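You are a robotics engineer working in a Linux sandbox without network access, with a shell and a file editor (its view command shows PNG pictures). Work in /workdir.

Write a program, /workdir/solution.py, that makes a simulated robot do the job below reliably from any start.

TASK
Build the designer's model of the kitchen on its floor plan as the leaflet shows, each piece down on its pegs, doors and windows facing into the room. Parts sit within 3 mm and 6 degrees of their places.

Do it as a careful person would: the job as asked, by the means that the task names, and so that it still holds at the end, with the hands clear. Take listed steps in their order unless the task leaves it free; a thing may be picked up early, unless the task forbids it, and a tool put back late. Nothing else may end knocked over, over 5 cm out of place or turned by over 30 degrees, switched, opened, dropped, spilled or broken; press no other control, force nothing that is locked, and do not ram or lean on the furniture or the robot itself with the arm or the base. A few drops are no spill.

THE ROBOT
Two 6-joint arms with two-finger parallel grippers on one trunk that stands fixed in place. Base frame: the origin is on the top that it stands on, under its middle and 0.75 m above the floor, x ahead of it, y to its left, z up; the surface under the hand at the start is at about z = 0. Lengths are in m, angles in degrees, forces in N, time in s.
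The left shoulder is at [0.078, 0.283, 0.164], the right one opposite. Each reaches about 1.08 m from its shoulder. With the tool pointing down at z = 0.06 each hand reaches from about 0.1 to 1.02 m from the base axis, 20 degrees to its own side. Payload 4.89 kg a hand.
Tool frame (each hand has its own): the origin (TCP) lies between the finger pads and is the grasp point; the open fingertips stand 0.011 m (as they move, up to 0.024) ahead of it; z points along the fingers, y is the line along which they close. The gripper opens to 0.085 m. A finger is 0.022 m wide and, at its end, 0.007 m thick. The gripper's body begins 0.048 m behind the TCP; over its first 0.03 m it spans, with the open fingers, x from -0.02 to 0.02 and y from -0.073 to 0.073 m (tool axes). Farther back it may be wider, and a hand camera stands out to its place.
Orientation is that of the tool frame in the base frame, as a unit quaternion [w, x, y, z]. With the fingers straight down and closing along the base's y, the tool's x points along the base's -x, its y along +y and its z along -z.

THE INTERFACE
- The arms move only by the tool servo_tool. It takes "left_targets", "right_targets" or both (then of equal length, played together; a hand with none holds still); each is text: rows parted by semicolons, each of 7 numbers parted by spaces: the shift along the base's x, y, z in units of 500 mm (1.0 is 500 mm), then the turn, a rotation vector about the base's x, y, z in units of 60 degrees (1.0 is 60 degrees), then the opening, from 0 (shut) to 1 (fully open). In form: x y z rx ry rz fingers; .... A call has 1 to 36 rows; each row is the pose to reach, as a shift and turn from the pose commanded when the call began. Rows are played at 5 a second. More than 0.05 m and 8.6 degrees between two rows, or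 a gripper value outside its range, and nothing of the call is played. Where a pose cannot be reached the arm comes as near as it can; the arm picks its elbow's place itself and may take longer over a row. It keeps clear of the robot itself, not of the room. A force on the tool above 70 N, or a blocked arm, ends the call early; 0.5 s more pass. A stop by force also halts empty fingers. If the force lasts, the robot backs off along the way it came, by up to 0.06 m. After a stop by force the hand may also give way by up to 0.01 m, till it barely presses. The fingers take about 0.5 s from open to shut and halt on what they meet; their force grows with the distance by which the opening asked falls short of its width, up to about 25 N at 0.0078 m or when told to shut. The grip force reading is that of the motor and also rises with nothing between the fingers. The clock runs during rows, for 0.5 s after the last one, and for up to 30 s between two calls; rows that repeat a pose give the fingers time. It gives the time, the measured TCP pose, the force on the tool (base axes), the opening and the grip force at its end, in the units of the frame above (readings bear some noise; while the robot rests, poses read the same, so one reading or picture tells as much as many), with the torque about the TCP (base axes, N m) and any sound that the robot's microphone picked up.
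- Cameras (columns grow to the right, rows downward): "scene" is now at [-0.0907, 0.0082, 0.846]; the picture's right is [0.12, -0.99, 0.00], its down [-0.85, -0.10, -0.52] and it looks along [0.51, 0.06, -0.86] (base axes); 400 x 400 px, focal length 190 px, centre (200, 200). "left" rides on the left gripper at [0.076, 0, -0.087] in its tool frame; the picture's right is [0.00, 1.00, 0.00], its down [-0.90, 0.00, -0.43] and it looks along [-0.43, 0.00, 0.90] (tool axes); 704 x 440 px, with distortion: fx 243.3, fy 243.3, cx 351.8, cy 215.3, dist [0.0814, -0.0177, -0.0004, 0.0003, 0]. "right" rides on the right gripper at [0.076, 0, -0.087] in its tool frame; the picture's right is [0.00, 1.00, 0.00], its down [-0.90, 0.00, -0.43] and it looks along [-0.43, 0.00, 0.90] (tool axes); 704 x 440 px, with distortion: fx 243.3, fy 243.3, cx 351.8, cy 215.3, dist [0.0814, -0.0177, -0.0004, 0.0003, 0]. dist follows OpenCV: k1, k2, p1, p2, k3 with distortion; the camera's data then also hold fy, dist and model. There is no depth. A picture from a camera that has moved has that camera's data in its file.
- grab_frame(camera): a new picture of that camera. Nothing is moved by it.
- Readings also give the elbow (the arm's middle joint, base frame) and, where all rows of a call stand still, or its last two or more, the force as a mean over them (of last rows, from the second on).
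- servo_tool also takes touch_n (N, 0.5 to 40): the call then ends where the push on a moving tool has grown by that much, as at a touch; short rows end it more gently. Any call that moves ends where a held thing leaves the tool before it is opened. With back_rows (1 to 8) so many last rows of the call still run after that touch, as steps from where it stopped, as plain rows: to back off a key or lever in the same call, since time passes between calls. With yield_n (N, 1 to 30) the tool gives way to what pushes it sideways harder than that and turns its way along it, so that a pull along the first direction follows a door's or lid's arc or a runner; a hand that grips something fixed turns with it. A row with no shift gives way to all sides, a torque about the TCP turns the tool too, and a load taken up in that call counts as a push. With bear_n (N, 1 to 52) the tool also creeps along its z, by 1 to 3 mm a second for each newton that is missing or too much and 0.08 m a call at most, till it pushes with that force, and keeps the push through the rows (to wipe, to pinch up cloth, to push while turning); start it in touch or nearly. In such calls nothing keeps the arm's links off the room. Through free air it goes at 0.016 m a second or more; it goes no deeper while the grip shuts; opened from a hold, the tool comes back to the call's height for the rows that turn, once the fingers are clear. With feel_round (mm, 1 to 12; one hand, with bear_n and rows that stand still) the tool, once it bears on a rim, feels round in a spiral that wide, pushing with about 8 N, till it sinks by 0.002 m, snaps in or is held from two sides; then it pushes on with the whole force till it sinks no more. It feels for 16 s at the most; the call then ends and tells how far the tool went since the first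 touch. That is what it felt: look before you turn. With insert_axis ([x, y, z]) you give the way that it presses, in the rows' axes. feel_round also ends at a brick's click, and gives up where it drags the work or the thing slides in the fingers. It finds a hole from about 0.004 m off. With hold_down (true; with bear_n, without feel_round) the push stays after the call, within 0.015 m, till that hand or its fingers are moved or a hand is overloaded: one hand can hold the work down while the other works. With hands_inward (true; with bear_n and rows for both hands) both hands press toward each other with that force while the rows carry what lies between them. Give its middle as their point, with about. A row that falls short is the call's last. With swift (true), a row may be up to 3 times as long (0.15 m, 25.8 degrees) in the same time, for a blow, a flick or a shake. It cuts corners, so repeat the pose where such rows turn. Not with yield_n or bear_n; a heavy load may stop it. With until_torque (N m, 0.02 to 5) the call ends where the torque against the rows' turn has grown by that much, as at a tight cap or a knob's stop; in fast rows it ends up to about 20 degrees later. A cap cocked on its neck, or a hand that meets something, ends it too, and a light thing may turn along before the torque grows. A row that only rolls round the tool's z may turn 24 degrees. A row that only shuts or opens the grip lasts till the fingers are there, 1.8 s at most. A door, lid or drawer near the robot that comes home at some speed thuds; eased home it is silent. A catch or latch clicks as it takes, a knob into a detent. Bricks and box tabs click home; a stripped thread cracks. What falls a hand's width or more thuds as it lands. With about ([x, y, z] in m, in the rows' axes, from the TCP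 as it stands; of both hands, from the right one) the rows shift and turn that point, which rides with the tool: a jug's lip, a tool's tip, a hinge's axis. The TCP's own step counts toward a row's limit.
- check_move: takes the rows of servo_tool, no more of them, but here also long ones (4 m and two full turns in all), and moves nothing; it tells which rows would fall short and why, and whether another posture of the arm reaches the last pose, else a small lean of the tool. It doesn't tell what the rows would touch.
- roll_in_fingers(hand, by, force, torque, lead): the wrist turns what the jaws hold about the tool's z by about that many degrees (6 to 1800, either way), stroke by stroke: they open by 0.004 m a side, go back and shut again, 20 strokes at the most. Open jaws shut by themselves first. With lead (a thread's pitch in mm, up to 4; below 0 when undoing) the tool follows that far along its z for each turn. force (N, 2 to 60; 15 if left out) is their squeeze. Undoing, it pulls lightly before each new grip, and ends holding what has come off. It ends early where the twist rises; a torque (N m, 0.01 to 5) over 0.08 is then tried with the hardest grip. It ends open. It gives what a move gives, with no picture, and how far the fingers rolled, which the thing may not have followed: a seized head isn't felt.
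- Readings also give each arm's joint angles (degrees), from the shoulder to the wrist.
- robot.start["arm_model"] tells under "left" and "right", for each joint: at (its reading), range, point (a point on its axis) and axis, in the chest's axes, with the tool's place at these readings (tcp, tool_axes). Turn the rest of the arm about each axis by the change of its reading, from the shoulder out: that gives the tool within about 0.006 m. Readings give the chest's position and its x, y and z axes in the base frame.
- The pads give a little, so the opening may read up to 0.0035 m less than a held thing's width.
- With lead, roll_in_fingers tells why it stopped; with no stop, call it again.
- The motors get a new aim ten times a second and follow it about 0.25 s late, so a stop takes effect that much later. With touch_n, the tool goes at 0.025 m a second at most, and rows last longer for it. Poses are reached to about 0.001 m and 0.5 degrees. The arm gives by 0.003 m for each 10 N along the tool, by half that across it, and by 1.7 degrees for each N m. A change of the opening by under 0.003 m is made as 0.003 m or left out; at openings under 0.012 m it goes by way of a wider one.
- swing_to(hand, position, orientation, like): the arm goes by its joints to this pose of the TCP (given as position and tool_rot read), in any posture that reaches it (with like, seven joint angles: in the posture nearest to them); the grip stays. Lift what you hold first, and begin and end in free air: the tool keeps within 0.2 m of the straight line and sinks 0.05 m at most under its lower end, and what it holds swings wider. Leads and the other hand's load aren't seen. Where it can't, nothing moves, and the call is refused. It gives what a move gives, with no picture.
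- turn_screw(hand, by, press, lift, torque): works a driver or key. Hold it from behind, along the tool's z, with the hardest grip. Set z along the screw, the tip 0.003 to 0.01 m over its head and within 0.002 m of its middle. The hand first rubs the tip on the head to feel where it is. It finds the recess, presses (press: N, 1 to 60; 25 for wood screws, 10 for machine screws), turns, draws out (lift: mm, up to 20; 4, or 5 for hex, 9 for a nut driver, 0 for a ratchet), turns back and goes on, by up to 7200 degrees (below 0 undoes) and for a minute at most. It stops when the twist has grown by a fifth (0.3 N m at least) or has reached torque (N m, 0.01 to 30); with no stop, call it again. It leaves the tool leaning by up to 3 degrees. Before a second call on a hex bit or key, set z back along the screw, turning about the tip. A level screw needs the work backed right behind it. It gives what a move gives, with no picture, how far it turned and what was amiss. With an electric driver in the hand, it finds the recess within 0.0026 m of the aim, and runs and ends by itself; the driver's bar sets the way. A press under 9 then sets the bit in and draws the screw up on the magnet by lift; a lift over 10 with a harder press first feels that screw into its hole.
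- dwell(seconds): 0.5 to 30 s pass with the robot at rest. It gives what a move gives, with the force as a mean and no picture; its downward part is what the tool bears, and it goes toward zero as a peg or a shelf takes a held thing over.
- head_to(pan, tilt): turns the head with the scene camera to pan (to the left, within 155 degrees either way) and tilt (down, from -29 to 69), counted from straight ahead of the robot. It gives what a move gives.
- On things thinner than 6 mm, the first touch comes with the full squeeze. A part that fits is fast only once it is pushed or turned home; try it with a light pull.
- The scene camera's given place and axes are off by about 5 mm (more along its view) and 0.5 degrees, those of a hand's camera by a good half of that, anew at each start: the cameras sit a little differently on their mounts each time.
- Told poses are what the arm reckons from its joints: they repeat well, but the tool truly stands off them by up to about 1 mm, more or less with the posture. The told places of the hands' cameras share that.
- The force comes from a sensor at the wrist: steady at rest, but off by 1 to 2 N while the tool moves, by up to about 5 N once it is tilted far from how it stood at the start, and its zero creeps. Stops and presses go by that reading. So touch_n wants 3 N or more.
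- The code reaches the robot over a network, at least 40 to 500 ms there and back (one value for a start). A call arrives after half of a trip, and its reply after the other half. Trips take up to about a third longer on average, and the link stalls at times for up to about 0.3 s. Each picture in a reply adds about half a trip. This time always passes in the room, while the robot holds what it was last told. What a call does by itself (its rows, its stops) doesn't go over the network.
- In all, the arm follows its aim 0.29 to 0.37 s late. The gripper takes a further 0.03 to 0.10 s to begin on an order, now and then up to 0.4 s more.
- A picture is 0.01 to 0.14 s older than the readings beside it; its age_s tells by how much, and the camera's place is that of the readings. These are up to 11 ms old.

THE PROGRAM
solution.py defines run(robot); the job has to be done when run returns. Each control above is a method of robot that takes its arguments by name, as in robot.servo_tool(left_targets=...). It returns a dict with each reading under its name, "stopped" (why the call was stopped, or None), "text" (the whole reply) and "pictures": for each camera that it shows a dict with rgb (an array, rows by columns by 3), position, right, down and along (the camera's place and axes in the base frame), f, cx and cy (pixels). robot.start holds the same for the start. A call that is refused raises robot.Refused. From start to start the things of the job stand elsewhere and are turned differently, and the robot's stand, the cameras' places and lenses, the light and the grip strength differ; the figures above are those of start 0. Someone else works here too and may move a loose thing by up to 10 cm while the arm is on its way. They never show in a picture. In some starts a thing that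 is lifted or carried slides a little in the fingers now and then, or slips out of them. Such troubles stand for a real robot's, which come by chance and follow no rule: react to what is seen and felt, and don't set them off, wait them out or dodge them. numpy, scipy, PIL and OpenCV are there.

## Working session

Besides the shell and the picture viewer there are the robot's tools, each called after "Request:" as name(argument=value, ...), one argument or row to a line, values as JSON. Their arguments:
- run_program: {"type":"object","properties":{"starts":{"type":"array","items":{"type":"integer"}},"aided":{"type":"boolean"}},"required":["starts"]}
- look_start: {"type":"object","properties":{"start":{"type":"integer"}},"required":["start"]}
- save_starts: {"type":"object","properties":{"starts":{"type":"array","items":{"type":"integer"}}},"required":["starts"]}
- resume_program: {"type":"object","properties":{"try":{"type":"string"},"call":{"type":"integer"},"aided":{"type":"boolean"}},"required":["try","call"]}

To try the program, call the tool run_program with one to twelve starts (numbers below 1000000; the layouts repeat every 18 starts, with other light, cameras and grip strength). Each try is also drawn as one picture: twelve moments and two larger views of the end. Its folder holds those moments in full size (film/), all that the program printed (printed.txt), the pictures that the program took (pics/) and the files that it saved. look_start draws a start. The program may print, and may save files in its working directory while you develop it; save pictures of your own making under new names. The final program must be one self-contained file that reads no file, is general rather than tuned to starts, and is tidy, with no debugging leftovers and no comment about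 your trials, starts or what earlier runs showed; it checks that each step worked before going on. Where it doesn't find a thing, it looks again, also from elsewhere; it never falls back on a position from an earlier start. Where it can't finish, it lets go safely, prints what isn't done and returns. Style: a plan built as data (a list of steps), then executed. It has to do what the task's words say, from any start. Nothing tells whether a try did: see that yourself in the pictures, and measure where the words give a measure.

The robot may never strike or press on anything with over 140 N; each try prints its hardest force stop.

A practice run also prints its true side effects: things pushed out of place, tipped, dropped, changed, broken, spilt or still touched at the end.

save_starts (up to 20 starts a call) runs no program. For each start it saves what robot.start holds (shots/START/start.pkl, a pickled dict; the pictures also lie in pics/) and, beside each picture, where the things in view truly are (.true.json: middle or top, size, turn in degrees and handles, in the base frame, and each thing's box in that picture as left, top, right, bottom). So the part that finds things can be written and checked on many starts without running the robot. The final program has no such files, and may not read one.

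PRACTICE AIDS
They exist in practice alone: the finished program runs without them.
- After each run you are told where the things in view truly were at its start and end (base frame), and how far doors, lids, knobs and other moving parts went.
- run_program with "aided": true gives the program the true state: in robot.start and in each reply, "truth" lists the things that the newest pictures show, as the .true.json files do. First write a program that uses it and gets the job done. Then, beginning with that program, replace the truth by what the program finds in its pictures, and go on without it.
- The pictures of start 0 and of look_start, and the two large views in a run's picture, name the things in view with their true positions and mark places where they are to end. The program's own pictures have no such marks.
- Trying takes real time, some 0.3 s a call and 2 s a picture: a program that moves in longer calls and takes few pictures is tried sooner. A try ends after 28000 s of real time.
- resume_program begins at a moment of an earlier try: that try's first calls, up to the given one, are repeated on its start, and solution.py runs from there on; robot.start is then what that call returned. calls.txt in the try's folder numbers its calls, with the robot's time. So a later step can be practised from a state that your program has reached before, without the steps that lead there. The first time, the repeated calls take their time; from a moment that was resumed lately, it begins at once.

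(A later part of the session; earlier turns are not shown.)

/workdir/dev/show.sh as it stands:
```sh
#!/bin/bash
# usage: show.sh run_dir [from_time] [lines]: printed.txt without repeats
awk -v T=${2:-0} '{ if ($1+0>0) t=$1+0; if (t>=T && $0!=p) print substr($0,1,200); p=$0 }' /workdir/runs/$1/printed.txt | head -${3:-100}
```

Request:
run_program(
  starts=[0,1,3,6,7,12],
  aided=true,
)

```text
start 0: the program ran to its end; ended at 1785 s after 782 calls; force stops 10, the hardest at 91 N; side effects: none; picture: runs/018_start0/film.png
truly, at the start (base frame, m): model floor middle [0.346, 0.046, 0.013], turned -89.0 degrees; model drawer chest middle [0.277, -0.251, 0.028], turned -90.0 degrees; model beadboard niche middle [0.324, -0.195, 0.017], turned -90.0 degrees; model china cupboard middle [0.409, -0.217, 0.024], turned -100.0 degrees; model pantry middle [0.671, -0.247, 0.066], turned -13.0 degrees; model pantry middle [0.408, -0.303, 0.066], turned -100.0 degrees; model crown molding middle [0.156, -0.282, 0.006], turned 1.0 degrees; model fridge middle [0.669, 0.388, 0.052], turned -156.0 degrees; model fridge cupboard middle [0.584, 0.354, 0.016], turned 147.0 degrees; model island base middle [0.325, 0.313, 0.025], turned -180.0 degrees; model island top middle [0.194, 0.339, 0.005], turned 15.0 degrees; model sink unit middle [0.498, 0.364, 0.024], turned -168.0 degrees; model sink counter middle [0.414, 0.312, 0.012], turned 162.0 degrees; model microwave middle [0.21, -0.347, 0.009], turned 34.0 degrees; model pedal bin middle [0.624, -0.215, 0.012], turned 128.0 degrees; model hutch wall middle [0.29, 0.526, 0.078], turned 4.0 degrees
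truly, at the end (base frame, m): model floor middle [0.348, 0.051, 0.013], turned -88.0 degrees; model drawer chest middle [0.445, -0.036, 0.048], turned -88.0 degrees; model beadboard niche middle [0.452, -0.036, 0.087], turned -88.0 degrees; model china cupboard middle [0.45, -0.036, 0.121], turned -88.0 degrees; model pantry middle [0.447, -0.09, 0.086], turned -89.0 degrees; model pantry middle [0.444, 0.018, 0.086], turned -89.0 degrees; model crown molding middle [0.445, -0.036, 0.151], turned 91.0 degrees; model fridge middle [0.439, 0.059, 0.072], turned -88.0 degrees; model fridge cupboard middle [0.438, 0.06, 0.134], turned -88.0 degrees; model island top middle [0.292, 0.083, 0.068], turned -88.0 degrees; model sink unit middle [0.293, 0.19, 0.044], turned -89.0 degrees; model sink counter middle [0.293, 0.19, 0.073], turned -89.0 degrees; model microwave middle [0.34, 0.193, 0.08], turned -88.0 degrees; model hutch wall middle [0.437, 0.398, 0.07], turned 1.0 degrees; model arch middle [0.464, 0.168, 0.09], turned 92.0 degrees; model patio door wall middle [0.467, -0.414, 0.071], turned -91.0 degrees
d pose is now the measured one.
 1716 STOPPED stopped in row 9 (left hand): the force on the tool passed its limit at 86 N (the readings are from after the stop); the
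At the hutch wall: the left arm was stopped in row 9 (left hand): the force on the tool passed its limit at 86 N (the readings are from after the stop); the commanded pose is now the measured one.
 1725 STOPPED stopped in row 9 (left hand): the force on the tool passed its limit at 90 N (the readings are from after the stop); the
At the hutch wall: the left arm was stopped in row 9 (left hand): the force on the tool passed its limit at 90 N (the readings are from after the stop); the commanded pose is now the measured one.
 1733 STOPPED stopped in row 7 (left hand): the force on the tool passed its limit at 70 N (the readings are from after the stop); the
At the hutch wall: the left arm was stopped in row 7 (left hand): the force on the tool passed its limit at 70 N (the readings are from after the stop); the commanded pose is now the measured one.
 1740 STOPPED stopped in row 9 (left hand): the force on the tool passed its limit at 91 N (the readings are from after the stop); the
At the hutch wall: the left arm was stopped in row 9 (left hand): the force on the tool passed its limit at 91 N (the readings are from after the stop); the commanded pose is now the measured one.
 1750 STOPPED stopped in row 9 (left hand): the force on the tool passed its limit at 89 N (the readings are from after the stop); the
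At the hutch wall: the left arm was stopped in row 9 (left hand): the force on the tool passed its limit at 89 N (the readings are from after the stop); the commanded pose is now the measured one.
 1759 STOPPED stopped in row 9 (left hand): the force on the tool passed its limit at 91 N (the readings are from after the stop); the
At the hutch wall: the left arm was stopped in row 9 (left hand): the force on the tool passed its limit at 91 N (the readings are from after the stop); the commanded pose is now the measured one.
 1759 FAILED the hutch wall isn't in its place
Stopped: the hutch wall isn't in its place.
 1763   set down [0.57,0.4,0.0]
 1774 STOPPED stopped in row 11 (left hand): the force on the tool passed its limit at 70 N (the readings are from after the stop); th
 1776 STOPPED stopped in row 2 (left hand): the force on the tool changed by as much as was asked; the commanded pose now lies on the 
Not in place: hutch wall, patio door wall, window wall.
 1784 end cpu 221 pics 201

start 1: the program ran to its end; ended at 3244 s after 1296 calls; force stops 0; side effects: none; picture: runs/018_start1/film.png
truly, at the start (base frame, m): model floor middle [0.364, 0.051, 0.013], turned -91.0 degrees; model drawer chest middle [0.278, -0.197, 0.028], turned 118.0 degrees; model beadboard niche middle [0.349, -0.204, 0.017], turned -83.0 degrees; model china cupboard middle [0.42, -0.194, 0.024], turned -91.0 degrees; model pantry middle [0.14, -0.214, 0.066], turned -40.0 degrees; model pantry middle [0.369, -0.286, 0.066], turned -92.0 degrees; model crown molding middle [0.152, -0.341, 0.006], turned -86.0 degrees; model fridge middle [0.566, 0.331, 0.052], turned 43.0 degrees; model fridge cupboard middle [0.66, 0.401, 0.016], turned 77.0 degrees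; model island base middle [0.327, 0.329, 0.025], turned 177.0 degrees; model island top middle [0.244, 0.343, 0.005], turned -8.0 degrees; model sink unit middle [0.473, 0.325, 0.024], turned -172.0 degrees; model sink counter middle [0.525, 0.483, 0.012], turned -5.0 degrees; model microwave middle [0.607, -0.237, 0.009], turned -129.0 degrees; model pedal bin middle [0.6, -0.366, 0.012], turned -66.0 degrees; model hutch wall middle [0.334, 0.503, 0.078], turned -4.0 degrees
truly, at the end (base frame, m): model floor middle [0.364, 0.05, 0.013], turned -91.0 degrees; model drawer chest middle [0.457, -0.041, 0.048], turned -91.0 degrees; model beadboard niche middle [0.49, -0.055, 0.029], turned -90.0 degrees; model china cupboard middle [0.519, -0.054, 0.024], turned -90.0 degrees; model pantry middle [0.486, -0.184, 0.014], turned 169.0 degrees; model pantry middle [0.458, 0.013, 0.086], turned -91.0 degrees; model crown molding middle [0.445, -0.069, 0.076], turned -88.0 degrees; model fridge middle [0.455, 0.054, 0.072], turned -91.0 degrees; model fridge cupboard middle [0.454, 0.054, 0.134], turned -91.0 degrees; model island base middle [0.309, 0.085, 0.045], turned -91.0 degrees; model island top middle [0.309, 0.085, 0.068], turned 89.0 degrees; model sink unit middle [0.316, 0.192, 0.044], turned -91.0 degrees; model sink counter middle [0.316, 0.193, 0.073], turned -91.0 degrees; model microwave middle [0.364, 0.194, 0.08], turned -91.0 degrees; model hutch wall middle [0.481, -0.011, 0.108], turned -92.0 degrees; model arch middle [0.486, 0.161, 0.09], turned -91.0 degrees
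by as much as was asked; the commanded pose now lies on the 
 3003   sight* 0.77 0.77 0.69/0.70/100 SLID 0.87/0.90/110 at [8.8,7.9,18.0][-0.5,0.7,-0.5] slid [2.5,-0.1,2.7][0.1,46.4,-0.1] sd1.0 true [-1.8,-66.2,23.6] 180
 3009 STOPPED stopped in row 3 (left hand): the force on the tool changed by as much as was asked; the commanded pose now lies on the 
At the hutch wall: the hutch wall doesn't go on its pegs.
 3031   sight* 0.87 0.55 0.77/0.79/159 at [8.7,9.5,21.5][0.2,-0.2,-0.2] slid [3.9,0.2,1.4][0.1,46.9,-0.1] sd0.9 true [-1.8,-66.8,23.6] 180
 3037 STOPPED stopped in row 4 (left hand): the force on the tool changed by as much as was asked; the commanded pose now lies on the 
 3062   sight* 0.88 0.88 0.91/0.93/188 at [9.2,8.7,20.6][-0.1,0.3,0.1] slid [4.0,0.6,1.6][0.1,46.7,0.4] sd0.5 true [-1.4,-66.0,23.0] -180
 3068 STOPPED stopped in row 4 (left hand): the force on the tool changed by as much as was asked; the commanded pose now lies on the 
 3101   sight* 0.82 0.78 0.72/0.70/104 SLID 0.83/0.86/106 at [9.5,9.9,20.9][0.1,0.0,0.1] slid [3.0,0.6,3.1][-0.1,46.5,0.1] sd0.7 true [-1.2,-66.1,23.4] -180
 3107 STOPPED stopped in row 4 (left hand): the force on the tool changed by as much as was asked; the commanded pose now lies on the 
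At the hutch wall: the hutch wall doesn't go on its pegs.
 3129   sight* 0.86 0.55 0.75/0.78/163 at [8.3,8.7,20.7][-0.7,-0.2,0.0] slid [3.5,0.1,1.7][0.2,46.7,-0.0] sd0.9 true [-1.2,-65.9,24.3] -179
 3135 STOPPED stopped in row 4 (left hand): the force on the tool changed by as much as was asked; the commanded pose now lies on the 
 3159   sight* 0.87 0.86 0.95/0.96/202 at [9.4,8.6,21.5][0.1,-0.2,0.1] slid [3.8,0.9,2.3][-0.0,46.7,0.2] sd0.5 true [-1.0,-66.1,23.8] -180
 3164 STOPPED stopped in row 4 (left hand): the force on the tool changed by as much as was asked; the commanded pose now lies on the 
 3201   sight* 0.84 0.78 0.60/0.65/112 at [6.7,9.0,17.7][-0.5,-0.2,0.2] slid [4.0,0.0,2.1][0.2,46.7,-0.2] sd0.7 true [-1.6,-66.8,24.3] 180
 3207 STOPPED stopped in row 3 (left hand): the force on the tool changed by as much as was asked; the commanded pose now lies on the 
At the hutch wall: the hutch wall doesn't go on its pegs.
 3207 FAILED the hutch wall isn't in its place
Stopped: the hutch wall isn't in its place.
 3224 STOPPED stopped in row 13 (left hand): the force on the tool changed by as much as was asked; the commanded pose now lies on the
Not in place: hutch wall, patio door wall, window wall.
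 3244 end cpu 358 pics 305

start 3: the program ran to its end; ended at 3775 s after 1418 calls; force stops 0; side effects: none; picture: runs/018_start3/film.png
truly, at the start (base frame, m): model floor middle [0.351, 0.041, 0.013], turned -88.0 degrees; model drawer chest middle [0.302, -0.201, 0.028], turned -80.0 degrees; model beadboard niche middle [0.363, -0.257, 0.017], turned -97.0 degrees; model china cupboard middle [0.554, -0.352, 0.024], turned 102.0 degrees; model pantry middle [0.311, -0.329, 0.066], turned -168.0 degrees; model pantry middle [0.421, -0.265, 0.066], turned 148.0 degrees; model crown molding middle [0.1, -0.227, 0.006], turned -10.0 degrees; model fridge middle [0.537, 0.488, 0.052], turned 57.0 degrees; model fridge cupboard middle [0.579, 0.327, 0.016], turned -26.0 degrees; model island base middle [0.331, 0.323, 0.025], turned -175.0 degrees; model sink unit middle [0.493, 0.337, 0.024], turned -173.0 degrees; model sink counter middle [0.407, 0.32, 0.012], turned -171.0 degrees; model microwave middle [0.43, -0.329, 0.009], turned 111.0 degrees; model hutch wall middle [0.353, 0.51, 0.078], turned 0.0 degrees; model arch middle [0.353, 0.46, 0.078], turned 0.0 degrees; model patio door wall middle [0.33, -0.405, 0.071], turned -97.0 degrees
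truly, at the end (base frame, m): model floor middle [0.352, 0.041, 0.013], turned -88.0 degrees; model drawer chest middle [0.451, -0.044, 0.048], turned -88.0 degrees; model beadboard niche middle [0.458, -0.044, 0.087], turned -88.0 degrees; model china cupboard middle [0.456, -0.044, 0.121], turned -88.0 degrees; model pantry middle [0.453, -0.099, 0.086], turned -88.0 degrees; model pantry middle [0.448, 0.01, 0.086], turned -88.0 degrees; model crown molding middle [0.451, -0.045, 0.151], turned 92.0 degrees; model fridge middle [0.442, 0.051, 0.072], turned -87.0 degrees; model fridge cupboard middle [0.443, 0.05, 0.134], turned -87.0 degrees; model island base middle [0.302, 0.04, 0.045], turned -88.0 degrees; model island top middle [0.296, 0.118, 0.025], turned 92.0 degrees; model sink unit middle [0.295, 0.18, 0.044], turned -87.0 degrees; model sink counter middle [0.407, 0.32, 0.012], turned -171.0 degrees; model microwave middle [0.43, -0.329, 0.009], turned 111.0 degrees; model pedal bin middle [0.248, -0.319, 0.012], turned -128.0 degrees; model hutch wall middle [0.353, 0.51, 0.078], turned 0.0 degrees
op'] [('sink ', 88, '[0.409,0.321,0.005]', '[0.0,0.0,1.0]'), ('pedal', 84, '[0.249,-0.319,0.011]', '[0.0,0.0,1.0]'), ('islan', 48, '[0.123,0.178,0.063]', '[0.0,1.0,0.0]'), ('islan', 48, '[0.326,-0.318,0.027]', '[-1.0,-0.0,-0.0]')]
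At the sink counter: there is no place to look from.
 3518 detect [0.08,0.52,-0.15,0.29] missing ['island top'] [('sink ', 88, '[0.409,0.321,0.005]', '[0.0,0.0,1.0]'), ('pedal', 84, '[0.249,-0.319,0.011]', '[0.0,0.0,1.0]'), ('islan', 50, '[0.424,0.106,0.026]', '[0.0,0.0,1.0]'), ('islan', 49, '[0.123,0.178,0.063]', '[0.0,1.0,0.0]')]
 3546 detect [0.08,0.52,-0.15,0.29] missing ['island top'] [('sink ', 88, '[0.409,0.321,0.005]', '[0.0,0.0,1.0]'), ('pedal', 84, '[0.249,-0.319,0.011]', '[0.0,0.0,1.0]'), ('islan', 51, '[0.331,-0.037,0.03]', '[0.0,0.0,1.0]'), ('islan', 51, '[0.288,0.234,0.063]', '[0.0,1.0,0.0]')]
 3546 detect [-0.2,0.8,-0.66,0.66] missing ['island top'] [('sink ', 88, '[0.409,0.321,0.005]', '[0.0,0.0,1.0]'), ('pedal', 84, '[0.249,-0.319,0.011]', '[0.0,0.0,1.0]'), ('islan', 56, '[0.312,-0.277,0.029]', '[-1.0,-0.0,-0.0]'), ('islan', 48, '[0.123,0.178,0.063]', '[0.0,1.0,0.0]')]
 3590 examine island top False 0.57 -> 0.19 [0.3,-0.23,0.03] true-est [-5.9,352.9,-2.5] -103
At the sink counter: there is no place to look from.
 3643 detect [0.08,0.52,-0.15,0.29] missing ['island top'] [('sink ', 88, '[0.409,0.321,0.005]', '[0.0,0.0,1.0]'), ('pedal', 77, '[0.249,-0.319,0.011]', '[0.0,0.0,1.0]'), ('islan', 50, '[0.123,0.178,0.063]', '[0.0,1.0,0.0]'), ('islan', 49, '[0.327,-0.009,0.027]', '[0.0,0.0,1.0]')]
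 3673 detect [0.08,0.52,-0.15,0.29] missing ['island top'] [('sink ', 88, '[0.409,0.321,0.005]', '[0.0,0.0,1.0]'), ('pedal', 77, '[0.249,-0.319,0.011]', '[0.0,0.0,1.0]'), ('islan', 57, '[0.326,-0.007,0.026]', '[0.0,0.0,1.0]'), ('islan', 54, '[0.331,-0.05,0.029]', '[0.0,0.0,1.0]')]
 3699 examine island top False 0.57 -> 0.00 [0.32,-0.01,0.03] true-est [-28.8,125.7,-0.9] -24
 3699 detect [-0.2,0.8,-0.66,0.66] missing ['island top'] [('sink ', 88, '[0.409,0.321,0.005]', '[0.0,0.0,1.0]'), ('pedal', 77, '[0.249,-0.319,0.011]', '[0.0,0.0,1.0]'), ('islan', 57, '[0.034,0.568,0.005]', '[0.0,0.0,1.0]'), ('islan', 56, '[0.032,0.576,0.005]', '[0.0,0.0,1.0]')]
At the sink counter: there is no place to look from.
 3732 FAILED the sink counter isn't in its place
Stopped: the sink counter isn't in its place.
Not in place: island top, sink counter, pedal bin, microwave, arch, hutch wall, patio door wall, window wall.
 3774 end cpu 1378 pics 376

start 6: the program ran to its end; ended at 1850 s after 935 calls; force stops 0; side effects: none; picture: runs/018_start6/film.png
truly, at the start (base frame, m): model floor middle [0.365, 0.004, 0.013], turned -93.0 degrees; model drawer chest middle [0.291, -0.237, 0.028], turned -106.0 degrees; model beadboard niche middle [0.357, -0.264, 0.017], turned -100.0 degrees; model china cupboard middle [0.41, -0.267, 0.024], turned -76.0 degrees; model pantry middle [0.572, -0.27, 0.066], turned 86.0 degrees; model pantry middle [0.583, -0.384, 0.066], turned -154.0 degrees; model crown molding middle [0.11, -0.263, 0.006], turned -154.0 degrees; model fridge middle [0.551, 0.284, 0.052], turned -21.0 degrees; model fridge cupboard middle [0.654, 0.351, 0.016], turned -152.0 degrees; model island base middle [0.333, 0.301, 0.025], turned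 -176.0 degrees; model island top middle [0.222, 0.318, 0.005], turned 91.0 degrees; model sink unit middle [0.472, 0.279, 0.024], turned 176.0 degrees; model sink counter middle [0.414, 0.313, 0.012], turned 178.0 degrees; model microwave middle [0.425, -0.344, 0.009], turned 178.0 degrees; model pedal bin middle [0.384, -0.34, 0.012], turned -32.0 degrees; model hutch wall middle [0.378, 0.472, 0.078], turned -1.0 degrees
truly, at the end (base frame, m): model floor middle [0.365, 0.004, 0.013], turned -93.0 degrees; model drawer chest middle [0.456, -0.089, 0.048], turned -93.0 degrees; model beadboard niche middle [0.463, -0.09, 0.087], turned 87.0 degrees; model china cupboard middle [0.461, -0.089, 0.121], turned -93.0 degrees; model pantry middle [0.458, -0.035, 0.086], turned -93.0 degrees; model pantry middle [0.453, -0.144, 0.086], turned -92.0 degrees; model crown molding middle [0.456, -0.09, 0.151], turned 87.0 degrees; model fridge middle [0.456, 0.006, 0.072], turned -92.0 degrees; model fridge cupboard middle [0.456, 0.006, 0.134], turned -92.0 degrees; model island base middle [0.311, 0.04, 0.045], turned -93.0 degrees; model island top middle [0.311, 0.039, 0.068], turned -93.0 degrees; model sink unit middle [0.32, 0.147, 0.044], turned -92.0 degrees; model sink counter middle [0.32, 0.147, 0.073], turned -92.0 degrees; model microwave middle [0.369, 0.147, 0.08], turned -92.0 degrees; model pedal bin middle [0.432, 0.141, 0.032], turned 52.0 degrees; model hutch wall middle [0.481, -0.061, 0.09], turned 88.0 degrees
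ght* 0.83 0.87 0.95/0.97/259 at [0.4,-0.7,7.7][-0.1,-0.0,0.2] slid [-0.2,-1.8,-4.6][0.2,0.2,-0.0] sd0.5 true None
 1704   push False [0.2,0.1,0.2] 0.2 [-0.5,0.0,1.7] 0.7 [-1.8,-0.1,4.5] 1.8
 1706   sight* 0.90 0.87 0.95/0.97/259 at [0.7,-0.4,9.3][-0.2,-0.0,0.1] slid [-0.1,-1.5,-5.0][0.1,0.4,-0.0] sd0.5 true None
 1716   push True [-0.5,0.2,0.1] -0.2 [-0.1,-0.3,1.1] 0.4 [-0.2,-0.4,0.2] -0.4 [-1.2,0.1,2.2] 0.9
 1716   sight* 0.93 0.84 0.93/0.96/254 at [1.6,-0.0,0.1][-0.0,-0.3,-0.3] slid [-0.3,-1.6,-5.2][0.2,0.2,-0.0] sd0.4 true None
 1720   stands patio door wall True 0.99/0.99/148 [0.1,1.5,0.8][1.4,0.1,-0.2] looks 0 true None
 1720 PICK window wall right [0.39,-0.51,0.06] w12 o28 contact [0.0,0.0,95.0] lean 0 merit 1.00
 1749   over 0.83 true-est None
 1788   sight* 0.89 0.87 0.99/0.96/226 at [-9.0,-9.4,14.7][-0.3,0.2,-0.4] slid [-0.0,-1.2,-1.0][0.1,0.3,-0.0] sd0.2 true None
 1792   sight* 0.89 0.97 0.98/0.91/243 at [-0.4,0.5,7.8][0.3,0.3,0.1] slid [-0.1,-1.1,-0.9][0.2,0.3,0.1] sd0.2 true None
 1802   push True [0.2,0.0,0.5] -0.2 [0.1,0.2,0.2] 0.3 [0.3,0.3,0.0] -0.4 [-0.1,0.1,0.3] 0.6
 1802   sight* 0.91 0.92 0.98/0.91/173 at [0.3,0.3,-1.0][-0.0,-0.5,-0.3] slid [0.1,-0.9,-1.3][0.2,0.0,0.0] sd0.5 true None
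 1806   stands window wall True 1.00/1.00/144 [0.0,-0.3,-1.6][-0.3,-0.0,-0.1] looks 0 true None
 1842   stands fridge cupboard True 0.94/0.94/158 [0.0,-0.7,-0.1][-0.8,-0.1,0.2] looks 0 true [-0.2,-0.1,0.0] 1
 1842   stands china cupboard True 0.88/0.88/84 [-0.6,-0.2,0.4][0.2,-0.0,0.5] looks 0 true [-0.9,0.6,0.5] -0
 1842   stands crown molding True 0.87/0.81/247 [-0.1,-0.5,0.5][1.1,0.1,-0.2] looks 0 true [-0.4,-0.6,0.0] 180
 1842   stands balustrade True 0.85/0.87/436 [0.0,-0.1,-0.2][-0.1,-0.2,-0.3] looks 0 true None
 1842   stands island top True 0.94/0.92/463 [-0.1,-0.4,0.1][0.0,0.3,0.0] looks 0 true [-0.5,-0.5,0.0] -0
 1842   stands pedal bin True 0.96/0.96/97 [-0.1,-0.5,0.1][-0.1,0.5,0.0] looks 0 true [-1.2,-0.1,0.5] 145
 1842   stands microwave True 0.91/0.92/104 [-0.3,0.4,-0.1][-0.6,0.1,0.1] looks 0 true [0.6,0.2,0.5] 1
 1842   stands arch True 0.94/0.88/241 [-0.1,-0.5,-2.0][-1.1,0.0,0.1] looks 0 true None
 1842   stands hutch wall True 0.97/0.97/221 [0.1,-0.9,-0.4][-0.5,0.2,0.2] looks 0 true [-0.4,-0.6,-0.0] -179
 1842   stands patio door wall True 1.00/1.00/271 [-1.0,0.3,0.1][0.4,0.5,0.3] looks 0 true None
 1842   stands window wall True 0.99/0.97/335 [-0.2,-0.1,-0.1][0.0,0.1,-0.0] looks 0 true None
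The kitchen is built.
 1850 end cpu 255 pics 252

start 7: the program ran to its end; ended at 3578 s after 1072 calls; force stops 0; side effects: km leaflet on the floor; picture: runs/018_start7/film.png
truly, at the start (base frame, m): model floor middle [0.368, 0.037, 0.013], turned -89.0 degrees; model drawer chest middle [0.301, -0.254, 0.028], turned -81.0 degrees; model beadboard niche middle [0.427, -0.17, 0.017], turned -2.0 degrees; model china cupboard middle [0.106, -0.171, 0.024], turned -83.0 degrees; model pantry middle [0.601, -0.321, 0.066], turned 12.0 degrees; model pantry middle [0.651, -0.215, 0.066], turned 167.0 degrees; model crown molding middle [0.188, -0.202, 0.006], turned -96.0 degrees; model fridge middle [0.62, 0.332, 0.052], turned 68.0 degrees; model fridge cupboard middle [0.543, 0.323, 0.016], turned -102.0 degrees; model island base middle [0.632, 0.448, 0.025], turned -58.0 degrees; model island top middle [0.257, 0.357, 0.005], turned -8.0 degrees; model sink unit middle [0.472, 0.31, 0.024], turned 177.0 degrees; model sink counter middle [0.332, 0.316, 0.012], turned 177.0 degrees; model microwave middle [0.4, -0.275, 0.009], turned 157.0 degrees; model pedal bin middle [0.469, -0.392, 0.012], turned 24.0 degrees; model hutch wall middle [0.345, 0.514, 0.078], turned 2.0 degrees
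truly, at the end (base frame, m): model floor middle [0.367, 0.037, 0.013], turned -89.0 degrees; model drawer chest middle [0.464, -0.05, 0.048], turned -89.0 degrees; model beadboard niche middle [0.472, -0.05, 0.087], turned -90.0 degrees; model china cupboard middle [0.106, -0.171, 0.024], turned -83.0 degrees; model pantry middle [0.601, -0.321, 0.066], turned 12.0 degrees; model pantry middle [0.634, -0.313, 0.066], turned 160.0 degrees; model crown molding middle [0.188, -0.202, 0.006], turned -96.0 degrees; model fridge middle [0.381, 0.043, 0.041], turned -89.0 degrees; model fridge cupboard middle [0.166, 0.113, 0.021], turned 67.0 degrees; model island base middle [0.632, 0.448, 0.025], turned -58.0 degrees; model island top middle [0.257, 0.357, 0.005], turned -8.0 degrees; model sink unit middle [0.472, 0.31, 0.024], turned 177.0 degrees; model sink counter middle [0.332, 0.316, 0.012], turned 177.0 degrees; model microwave middle [0.4, -0.275, 0.009], turned 157.0 degrees; model pedal bin middle [0.469, -0.392, 0.012], turned 24.0 degrees; model hutch wall middle [0.345, 0.514, 0.078], turned 2.0 degrees
one
At the china cupboard: there is no place to look from.
 3152 detect [0.43,0.87,-0.46,-0.02] missing ['knee wall', 'balustrade'] [('micro', 89, '[0.4,-0.275,0.009]', '[0.0,0.0,1.0]'), ('pantr', 92, '[0.634,-0.313,0.063]', '[0.0,0.0,1.0]'), ('knee ', 46, '[0.476,-0.267,0.029]', '[0.0,0.0,1.0]'), ('knee ', 46, '[0.476,-0.267,0.029]', '[0.0,0.0,1.0]')]
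 3189 detect [0.43,0.87,-0.46,-0.02] missing ['knee wall', 'balustrade'] [('micro', 92, '[0.4,-0.275,0.009]', '[0.0,0.0,1.0]'), ('pantr', 92, '[0.634,-0.313,0.063]', '[0.0,0.0,1.0]'), ('knee ', 47, '[0.476,-0.267,0.029]', '[0.0,0.0,1.0]'), ('knee ', 47, '[0.476,-0.265,0.029]', '[0.0,0.0,1.0]')]
 3226 detect [0.26,0.7,-0.47,-0.03] missing ['knee wall', 'balustrade'] [('micro', 91, '[0.4,-0.275,0.009]', '[0.0,0.0,1.0]'), ('pantr', 92, '[0.634,-0.313,0.063]', '[0.0,0.0,1.0]'), ('balus', 49, '[0.387,-0.086,0.075]', '[1.0,0.0,0.0]'), ('knee ', 47, '[0.476,-0.267,0.029]', '[0.0,0.0,1.0]')]
 3267 detect [0.26,0.7,-0.47,-0.03] missing ['knee wall', 'balustrade'] [('micro', 93, '[0.4,-0.275,0.009]', '[0.0,0.0,1.0]'), ('pantr', 92, '[0.634,-0.313,0.063]', '[0.0,0.0,1.0]'), ('knee ', 48, '[0.476,-0.268,0.029]', '[0.0,0.0,1.0]'), ('knee ', 45, '[0.476,-0.265,0.029]', '[0.0,0.0,1.0]')]
 3267 detect [-0.2,0.8,-0.66,0.66] missing ['knee wall', 'balustrade'] [('micro', 93, '[0.4,-0.275,0.009]', '[0.0,0.0,1.0]'), ('pantr', 92, '[0.634,-0.313,0.063]', '[0.0,0.0,1.0]'), ('knee ', 59, '[0.259,-0.033,0.074]', '[-1.0,-0.0,-0.0]'), ('balus', 53, '[0.158,0.614,0.002]', '[0.0,1.0,0.0]')]
 3320 examine knee wall False 0.60 -> 0.40 [0.29,-0.0,0.07] true-est None
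 3375 detect [-0.12,0.32,0.33,0.77] missing ['balustrade'] [('pantr', 92, '[0.634,-0.313,0.063]', '[0.0,0.0,1.0]'), ('knee ', 80, '[0.277,0.68,0.038]', '[0.0,0.0,1.0]'), ('knee ', 64, '[0.277,0.691,0.038]', '[0.0,0.0,1.0]'), ('balus', 57, '[0.058,0.651,0.024]', '[-0.0,-0.0,-1.0]')]
At the china cupboard: there is no place to look from.
At the china cupboard: there is no place to look from.
At the china cupboard: there is no place to look from.
At the china cupboard: there is no place to look from.
At the china cupboard: there is no place to look from.
 3415 FAILED the china cupboard isn't in its place
Stopped: the china cupboard isn't in its place.
Not in place: pantry, china cupboard, pantry, crown molding, knee wall, island base, sink unit, balustrade, island top, sink counter, pedal bin, microwave, arch, hutch wall, patio door wall, window wall.
 3578 end cpu 1642 pics 270

start 12: the program ran to its end; ended at 1818 s after 893 calls; force stops 0; side effects: none; picture: runs/018_start12/film.png
truly, at the start (base frame, m): model floor middle [0.346, 0.054, 0.013], turned -88.0 degrees; model drawer chest middle [0.456, -0.233, 0.028], turned 49.0 degrees; model beadboard niche middle [0.338, -0.202, 0.017], turned -69.0 degrees; model china cupboard middle [0.326, -0.283, 0.024], turned 177.0 degrees; model pantry middle [0.507, -0.32, 0.066], turned 78.0 degrees; model pantry middle [0.254, -0.182, 0.066], turned -88.0 degrees; model crown molding middle [0.199, -0.28, 0.006], turned 3.0 degrees; model fridge middle [0.595, 0.313, 0.052], turned 88.0 degrees; model fridge cupboard middle [0.529, 0.362, 0.016], turned 5.0 degrees; model island base middle [0.332, 0.348, 0.025], turned -173.0 degrees; model island top middle [0.236, 0.333, 0.005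], turned 2.0 degrees; model sink unit middle [0.459, 0.325, 0.024], turned 177.0 degrees; model sink counter middle [0.395, 0.33, 0.012], turned -179.0 degrees; model microwave middle [0.192, -0.399, 0.009], turned -136.0 degrees; model hutch wall middle [0.339, 0.499, 0.078], turned 3.0 degrees; model arch middle [0.342, 0.449, 0.078], turned 3.0 degrees
truly, at the end (base frame, m): model floor middle [0.346, 0.054, 0.013], turned -88.0 degrees; model drawer chest middle [0.443, -0.033, 0.048], turned -88.0 degrees; model beadboard niche middle [0.451, -0.032, 0.087], turned -88.0 degrees; model china cupboard middle [0.449, -0.032, 0.121], turned -88.0 degrees; model pantry middle [0.445, -0.087, 0.086], turned -88.0 degrees; model pantry middle [0.442, 0.022, 0.086], turned -88.0 degrees; model crown molding middle [0.444, -0.033, 0.151], turned -88.0 degrees; model fridge middle [0.436, 0.063, 0.072], turned -88.0 degrees; model fridge cupboard middle [0.436, 0.063, 0.134], turned -88.0 degrees; model island base middle [0.29, 0.085, 0.045], turned -88.0 degrees; model island top middle [0.29, 0.085, 0.068], turned -88.0 degrees; model sink unit middle [0.29, 0.193, 0.044], turned -88.0 degrees; model sink counter middle [0.291, 0.193, 0.073], turned -88.0 degrees; model microwave middle [0.339, 0.197, 0.08], turned -88.0 degrees; model hutch wall middle [0.467, -0.002, 0.09], turned 92.0 degrees; model arch middle [0.462, 0.171, 0.09], turned 92.0 degrees
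667   sight* 0.79 0.79 0.93/0.94/118 at [-1.6,0.4,4.5][0.1,0.5,-0.3] slid [0.1,1.3,-10.7][-3.2,0.3,0.0] sd0.8 true None
 1676   push True [2.0,0.0,0.9] -0.4 [1.9,0.6,0.2] -0.1 [2.6,0.4,2.1] 0.1 [0.4,-0.8,11.3] 3.7
 1676   sight* 0.79 0.82 0.85/0.88/124 at [-1.2,1.4,2.5][0.5,0.4,-0.4] slid [0.5,1.5,-11.1][-2.9,0.4,-0.2] sd0.8 true None
 1681   stands patio door wall True 1.00/1.00/142 [-0.0,-0.2,-0.5][-0.1,0.0,-0.0] looks 0 true None
 1681 PICK window wall right [0.37,-0.43,0.06] w12 o28 contact [0.0,0.0,95.0] lean 0 merit 1.00
 1708   over 0.69 true-est None
 1748   sight* 0.86 0.95 0.96/0.97/202 at [-9.3,-8.6,15.3][0.2,0.2,-0.4] slid [0.3,-0.3,-0.9][0.1,-0.1,-0.2] sd0.2 true None
 1752   sight* 0.84 0.95 0.98/0.99/225 at [-0.5,0.4,8.3][0.1,0.3,0.2] slid [0.1,-0.5,-1.1][0.1,-0.0,-0.1] sd0.3 true None
 1759   push False [-0.4,0.1,0.4] 0.1 [-1.3,0.3,2.9] 0.5 [-0.7,0.8,4.3] 1.5
 1760   sight* 0.87 0.95 0.97/0.98/222 at [0.5,0.1,8.9][0.1,-0.2,-0.2] slid [0.2,-0.3,-0.9][0.1,0.1,-0.1] sd0.3 true None
 1770   push True [-0.1,0.1,1.1] -0.2 [0.1,0.3,1.6] 0.5 [-0.5,0.4,0.2] 0.0 [0.0,0.2,2.6] 0.5
 1770   sight* 0.84 0.89 1.00/1.00/175 at [-0.2,-0.2,-0.6][-0.0,-0.1,0.2] slid [0.3,-0.2,-0.8][0.1,0.2,-0.2] sd0.4 true None
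 1773   stands window wall True 0.99/0.99/158 [-0.0,0.0,0.1][0.1,-0.0,0.0] looks 0 true None
 1810   stands fridge cupboard True 0.96/0.95/239 [0.0,-0.4,-0.2][-0.7,-0.0,-0.2] looks 0 true [-0.8,0.5,0.0] 0
 1810   stands china cupboard True 0.96/0.97/75 [-0.3,-0.8,0.3][-0.4,-0.5,-0.1] looks 0 true [-0.5,0.6,0.5] 0
 1810   stands crown molding True 0.85/0.87/218 [0.0,-0.4,-0.2][1.3,0.0,0.2] looks 0 true [-0.0,-0.3,0.0] 0
 1810   stands balustrade True 0.78/0.85/445 [-0.4,0.1,0.0][-0.1,-0.1,0.3] looks 0 true None
 1810   stands island top True 0.97/0.96/434 [-0.1,0.0,-0.4][0.0,-0.2,0.2] looks 0 true [-0.1,-0.2,0.0] 0
 1810   stands pedal bin True 1.00/1.00/49 [0.0,-0.2,-0.3][-0.3,-0.0,0.0] looks 0 true [-1.0,-0.4,0.5] 113
 1810   stands microwave True 0.90/0.90/78 [-0.3,0.2,-0.1][-0.4,-0.0,-0.1] looks 0 true [0.0,0.6,0.5] 0
 1810   stands arch True 0.93/0.93/276 [-0.1,0.5,-0.1][-0.2,-0.1,0.1] looks 0 true None
 1810   stands hutch wall True 0.97/0.97/294 [0.2,-0.8,-0.2][-0.5,0.1,0.1] looks 0 true [0.2,-0.0,-0.0] -180
 1810   stands patio door wall True 1.00/1.00/220 [-0.7,-0.5,0.0][0.0,0.3,-0.0] looks 0 true None
 1810   stands window wall True 0.98/0.97/197 [0.1,-0.3,-0.1][-0.1,-0.2,0.3] looks 0 true None
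The kitchen is built.
 1818 end cpu 326 pics 231
```

```bash
cd /workdir && dev/show.sh 018_start7 0 90
```

```text
   24 calibrate 0.99 [0.0,-0.8,-5.1] [-0.07,0.29,0.02]
   56 calibrate 0.99 [0.1,-0.8,-5.1] [-0.07,0.26,0.09]
   77 calibrate 0.99 [-1.6,2.0,-3.6] [0.05,0.07,-0.3]
  108 calibrate 0.99 [-1.7,2.1,-3.6] [0.08,0.08,-0.26]
  108 survey [0.367,0.036] -88.6 missing [] []
  149 face drawer chest True looks 1
  149 PICK drawer chest right [0.3,-0.25,0.02] w33 o49 contact [-0.0,0.0,35.0] lean 0 merit 1.00
  163   over 0.94 true-est [0.2,0.0,0.0] -0
  187   sight* 0.96 0.95 1.00/1.00/180 at [0.3,-0.5,15.6][-0.0,-0.1,-0.1] slid [0.4,-0.1,-0.6][0.1,-0.3,0.1] sd0.3 true [-0.6,-0.2,-0.5] -0
  192   sight* 0.96 0.95 0.93/0.93/179 at [0.3,0.3,8.0][-0.1,-0.1,0.0] slid [-0.1,-0.1,-0.2][0.1,-0.3,0.2] sd0.3 true [-0.4,-0.0,-0.5] -0
  202   push True [0.1,0.3,0.0] -0.2 [-0.1,0.2,-0.3] -0.3 [0.2,0.4,-0.3] -0.6 [0.1,-0.6,3.8] 1.1
  202   sight* 0.93 0.95 0.97/0.98/139 at [0.3,0.2,-0.1][-0.1,0.1,-0.2] slid [0.2,-0.3,-0.4][-0.0,-0.2,0.1] sd0.3 true [-0.5,-0.3,-0.4] -0
  207   stands drawer chest True 1.00/1.00/94 [-0.4,0.4,0.1][0.2,0.8,0.1] looks 0 true [0.0,-0.5,0.0] -0
  207 PICK fridge left [0.62,0.33,0.05] w50 o66 contact [0.0,-0.0,83.0] lean 0 merit 1.00
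  228   over 0.94 true-est [1.2,0.4,0.0] -0
  259   sight* 0.96 0.90 0.84/0.83/210 at [0.7,-0.9,15.3][-0.5,0.0,-0.2] slid [-0.0,-0.0,-0.8][-0.7,0.1,-0.2] sd0.2 true [-1.1,-0.2,-0.3] -0
  264   sight* 0.97 0.90 0.86/0.82/188 at [-0.3,-0.2,8.6][0.1,0.0,-0.1] slid [-0.0,-0.3,-0.8][-0.6,0.1,-0.1] sd0.2 true [-0.2,-0.1,-0.5] -0
  275   push True [0.7,-0.7,0.3] 0.2 [0.6,-0.4,0.2] -0.3 [0.6,-0.4,0.4] 0.5 [0.7,-0.6,0.7] 0.5
  275   sight* 0.96 0.90 0.81/0.78/145 at [0.5,1.0,-0.6][0.6,-0.0,-0.2] slid [-0.1,-0.6,-0.7][-0.1,-0.0,-0.1] sd0.3 true [-0.9,0.6,-0.2] -0
  280   stands fridge True 0.97/0.97/110 [0.2,0.2,-1.0][-0.2,-0.0,-0.2] looks 0 true [1.1,0.4,-0.0] -0
  295 face beadboard niche True looks 1
  295 PICK beadboard niche right [0.43,-0.17,0.01] w18 o24 contact [-0.0,0.0,14.0] lean 0 merit 0.94
  310   over 0.94 true-est [0.2,0.1,0.5] -0
  339   sight* 0.95 0.97 0.98/0.98/120 at [0.2,-0.1,16.2][0.1,0.2,0.3] slid [0.3,0.1,-0.4][-0.0,-0.1,0.0] sd0.3 true [0.5,-0.4,0.2] 0
  344   sight* 0.94 0.98 0.99/0.99/118 at [-0.4,0.1,7.7][0.1,0.4,-0.1] slid [0.5,0.0,-0.0][0.1,0.2,0.1] sd0.3 true [0.3,-0.4,-0.2] -0
  354   push True [0.0,-0.1,0.8] 0.2 [-0.3,-0.8,2.5] 1.1 [-0.1,0.1,-0.1] 0.3 [-0.8,-0.6,3.5] 1.2
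  354   sight* 0.99 0.98 0.91/0.91/102 at [-0.1,0.0,0.1][0.2,-0.1,-0.3] slid [0.4,0.2,-0.4][-0.1,0.1,-0.0] sd0.4 true [0.2,0.0,0.5] -0
  359   stands beadboard niche True 1.00/1.00/67 [0.3,0.1,-0.2][0.0,-0.2,-0.0] looks 0 true [0.6,0.8,0.5] -0
  378 face fridge cupboard True looks 1
  378 PICK fridge cupboard left [0.54,0.32,0.02] w42 o58 contact [0.0,0.0,17.0] lean 0 merit 1.00
  392   over 0.87 true-est [0.5,-0.2,0.0] -0
  418   sight* 0.97 0.97 0.94/0.95/85 at [0.4,-0.5,15.7][0.4,-0.3,0.0] slid [-0.5,-0.4,-0.2][-0.0,-0.2,-0.0] sd0.3 true [-0.1,-0.3,0.6] 1
  423   sight* 0.99 0.96 0.91/0.92/87 at [-0.3,0.5,7.7][-0.1,0.1,0.0] slid [0.0,-0.6,-0.2][-0.0,-0.3,-0.0] sd0.2 true [-0.3,-0.0,0.4] 1
  433   push True [0.1,0.4,0.2] 0.1 [0.4,0.3,0.1] 0.1 [0.6,0.7,0.2] 0.1 [0.0,0.5,3.2] 1.4
  433   sight* 0.95 0.96 0.96/0.97/81 at [0.1,-0.1,0.3][0.2,-0.0,0.0] slid [-0.5,-0.3,-0.1][0.0,-0.1,0.0] sd0.2 true [0.5,0.6,-0.1] -0
  438   stands fridge cupboard True 0.95/0.95/84 [-0.2,-0.2,-0.3][-0.3,0.3,-0.1] looks 0 true [1.4,0.4,0.0] -0
  465 face pantry True looks 1
  465 PICK pantry right [0.65,-0.22,0.06] w33 o43 contact [3.0,0.0,122.0] lean 33 merit 0.13
At the pantry: the pantry isn't where it was.
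  493 examine pantry True 0.91 -> 0.94 [0.65,-0.22,0.06] true-est [0.1,0.5,0.5] -0
At the pantry: the right arm fell short.
At the pantry: the pantry isn't where it was.
  532 examine pantry False 0.94 -> 0.57 [0.65,-0.24,0.06] true-est [-0.3,-0.7,0.5] -1
  546 detect [0.43,0.87,-0.46,-0.02] missing ['pantry'] [('sink ', 88, '[0.331,0.315,0.005]', '[0.0,0.0,1.0]'), ('pedal', 88, '[0.469,-0.392,0.011]', '[0.0,0.0,1.0]'), ('pantr', 63, '[0.432,-0.203,0.0
  564 examine pantry False 0.63 -> 0.45 [0.43,-0.2,0.01] true-est [170.3,-113.3,53.3] 12
  577 examine pantry False 0.56 -> 0.00 [0.45,-0.13,0.04] true-est [196.3,-112.6,29.6] 84
  602 detect [0.43,0.87,-0.46,-0.02] missing ['pantry'] [('sink ', 88, '[0.331,0.315,0.005]', '[0.0,0.0,1.0]'), ('pedal', 88, '[0.469,-0.392,0.011]', '[0.0,0.0,1.0]'), ('pantr', 44, '[0.446,-0.109,0.0
  602 detect [-0.2,0.8,-0.66,0.66] missing ['pantry'] [('sink ', 88, '[0.331,0.315,0.005]', '[0.0,0.0,1.0]'), ('pedal', 88, '[0.469,-0.392,0.011]', '[0.0,0.0,1.0]'), ('pantr', 48, '[0.358,-0.051,0.038
  636 detect [-0.22,0.22,-0.37,0.07] missing ['pantry'] [('sink ', 88, '[0.331,0.315,0.005]', '[0.0,0.0,1.0]'), ('pedal', 88, '[0.469,-0.392,0.011]', '[0.0,0.0,1.0]'), ('pantr', 65, '[-0.082,-0.189,0.
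  656 examine pantry False 0.66 -> 0.42 [-0.07,-0.15,0.02] true-est [672.0,-167.4,49.5] 8
  679 detect [-0.22,0.22,-0.37,0.07] missing ['pantry'] [('sink ', 88, '[0.331,0.315,0.005]', '[0.0,0.0,1.0]'), ('pedal', 88, '[0.469,-0.392,0.011]', '[0.0,0.0,1.0]'), ('pantr', 53, '[0.102,-0.062,0.0
  693 detect [-0.22,0.22,0.08,0.52] missing ['pantry'] [('sink ', 88, '[0.331,0.315,0.005]', '[0.0,0.0,1.0]'), ('pedal', 88, '[0.469,-0.392,0.011]', '[0.0,0.0,1.0]'), ('pantr', 51, '[0.15,0.176,0.063]
  738 detect [-0.22,0.22,0.08,0.52] missing ['pantry'] [('sink ', 88, '[0.331,0.315,0.005]', '[0.0,0.0,1.0]'), ('pedal', 88, '[0.469,-0.392,0.011]', '[0.0,0.0,1.0]'), ('pantr', 48, '[0.148,0.107,0.063
At the pantry: there is no place to look from.
  787 detect [0.43,0.87,-0.46,-0.02] missing ['pantry'] [('sink ', 88, '[0.331,0.315,0.005]', '[0.0,0.0,1.0]'), ('pedal', 88, '[0.469,-0.392,0.011]', '[0.0,0.0,1.0]')]
At the pantry: the balustrade isn't where it was.
  838 examine balustrade False 0.83 -> 0.61 [0.55,-0.3,0.03] true-est None
  852 detect [0.43,0.87,-0.46,-0.02] missing [] [('pantr', 71, '[0.651,-0.265,0.063]', '[0.0,0.0,1.0]'), ('balus', 70, '[0.461,-0.118,0.029]', '[-0.0,-1.0,-0.0]'), ('pantr', 66, '[0.651,-0.264,0.062]'
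  880 examine pantry True 0.72 -> 0.91 [0.65,-0.27,0.06] true-est [0.2,0.1,0.5] -180
At the pantry: the knee wall isn't where it was.
At the pantry: the right arm fell short.
  922 examine balustrade False 0.71 -> 0.21 [0.46,-0.12,0.03] true-est None
At the pantry: the microwave isn't where it was.
  932 FAILED the pantry isn't in its place
  948 examine pantry True 0.91 -> 0.86 [0.64,-0.29,0.06] true-est [0.5,-0.1,0.5] 180
  969 examine knee wall False 0.97 -> 0.55 [0.48,-0.25,0.03] true-est None
  988 examine microwave True 0.91 -> 0.86 [0.4,-0.28,0.01] true-est [-0.3,0.3,0.5] 0
 1005 examine balustrade False 0.57 -> 0.34 [0.41,-0.1,0.07] true-est None
At the china cupboard: the microwave isn't where it was.
 1038 examine balustrade False 0.56 -> 0.18 [0.42,-0.11,0.08] true-est None
 1058 examine microwave True 0.66 -> 0.86 [0.4,-0.28,0.01] true-est [-0.1,0.6,0.5] -0
 1073 SOUND .0]] head pan, tilt: [3.6, 58.1] heard: thud hardest press of base, trunk or arm so far: 38 N
 1075 examine balustrade False 0.56 -> 0.37 [0.45,-0.11,0.08] true-est None
At the china cupboard: the pantry isn't where it was.
 1098 examine pantry True 0.34 -> 0.89 [0.63,-0.31,0.06] true-est [0.1,0.6,0.5] 1
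 1117 detect [0.43,0.87,-0.46,-0.02] missing ['balustrade'] [('pantr', 93, '[0.634,-0.313,0.062]', '[0.0,0.0,1.0]'), ('knee ', 73, '[0.479,-0.209,0.029]', '[0.0,0.0,1.0]'), ('knee ', 73, '[0.479,-0.20
 1149 examine knee wall False 0.74 -> 0.44 [0.48,-0.24,0.03] true-est None
 1162 examine knee wall False 0.74 -> 0.38 [0.48,-0.21,0.03] true-est None
 1182 examine balustrade False 0.66 -> 0.41 [0.76,-0.05,0.05] true-est None
 1204 examine balustrade False 0.66 -> 0.47 [0.45,-0.12,0.03] true-est None
 1224 examine knee wall False 0.65 -> 0.29 [0.52,-0.31,0.01] true-est None
 1245 examine balustrade False 0.62 -> 0.42 [0.53,-0.3,0.03] true-est None
 1266 examine balustrade False 0.61 -> 0.34 [0.49,-0.29,0.01] true-est None
 1284 examine balustrade False 0.58 -> 0.52 [0.44,-0.11,0.05] true-est None
 1302 examine balustrade False 0.58 -> 0.42 [0.47,-0.13,0.05] true-est None
 1323 examine knee wall False 0.56 -> 0.32 [0.53,-0.3,0.01] true-est None
 1341 examine balustrade False 0.56 -> 0.45 [0.75,-0.06,0.05] true-est None
 1363 examine knee wall False 0.56 -> 0.35 [0.48,-0.13,0.05] true-est None
 1380 examine knee wall False 0.56 -> 0.41 [0.45,-0.13,0.05] true-est None
 1408 detect [0.43,0.87,-0.46,-0.02] missing ['knee wall', 'balustrade'] [('micro', 94, '[0.4,-0.275,0.009]', '[0.0,0.0,1.0]'), ('pantr', 92, '[0.634,-0.313,0.062]', '[0.0,0.0,1.0]'), ('knee ', 45, '[
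```

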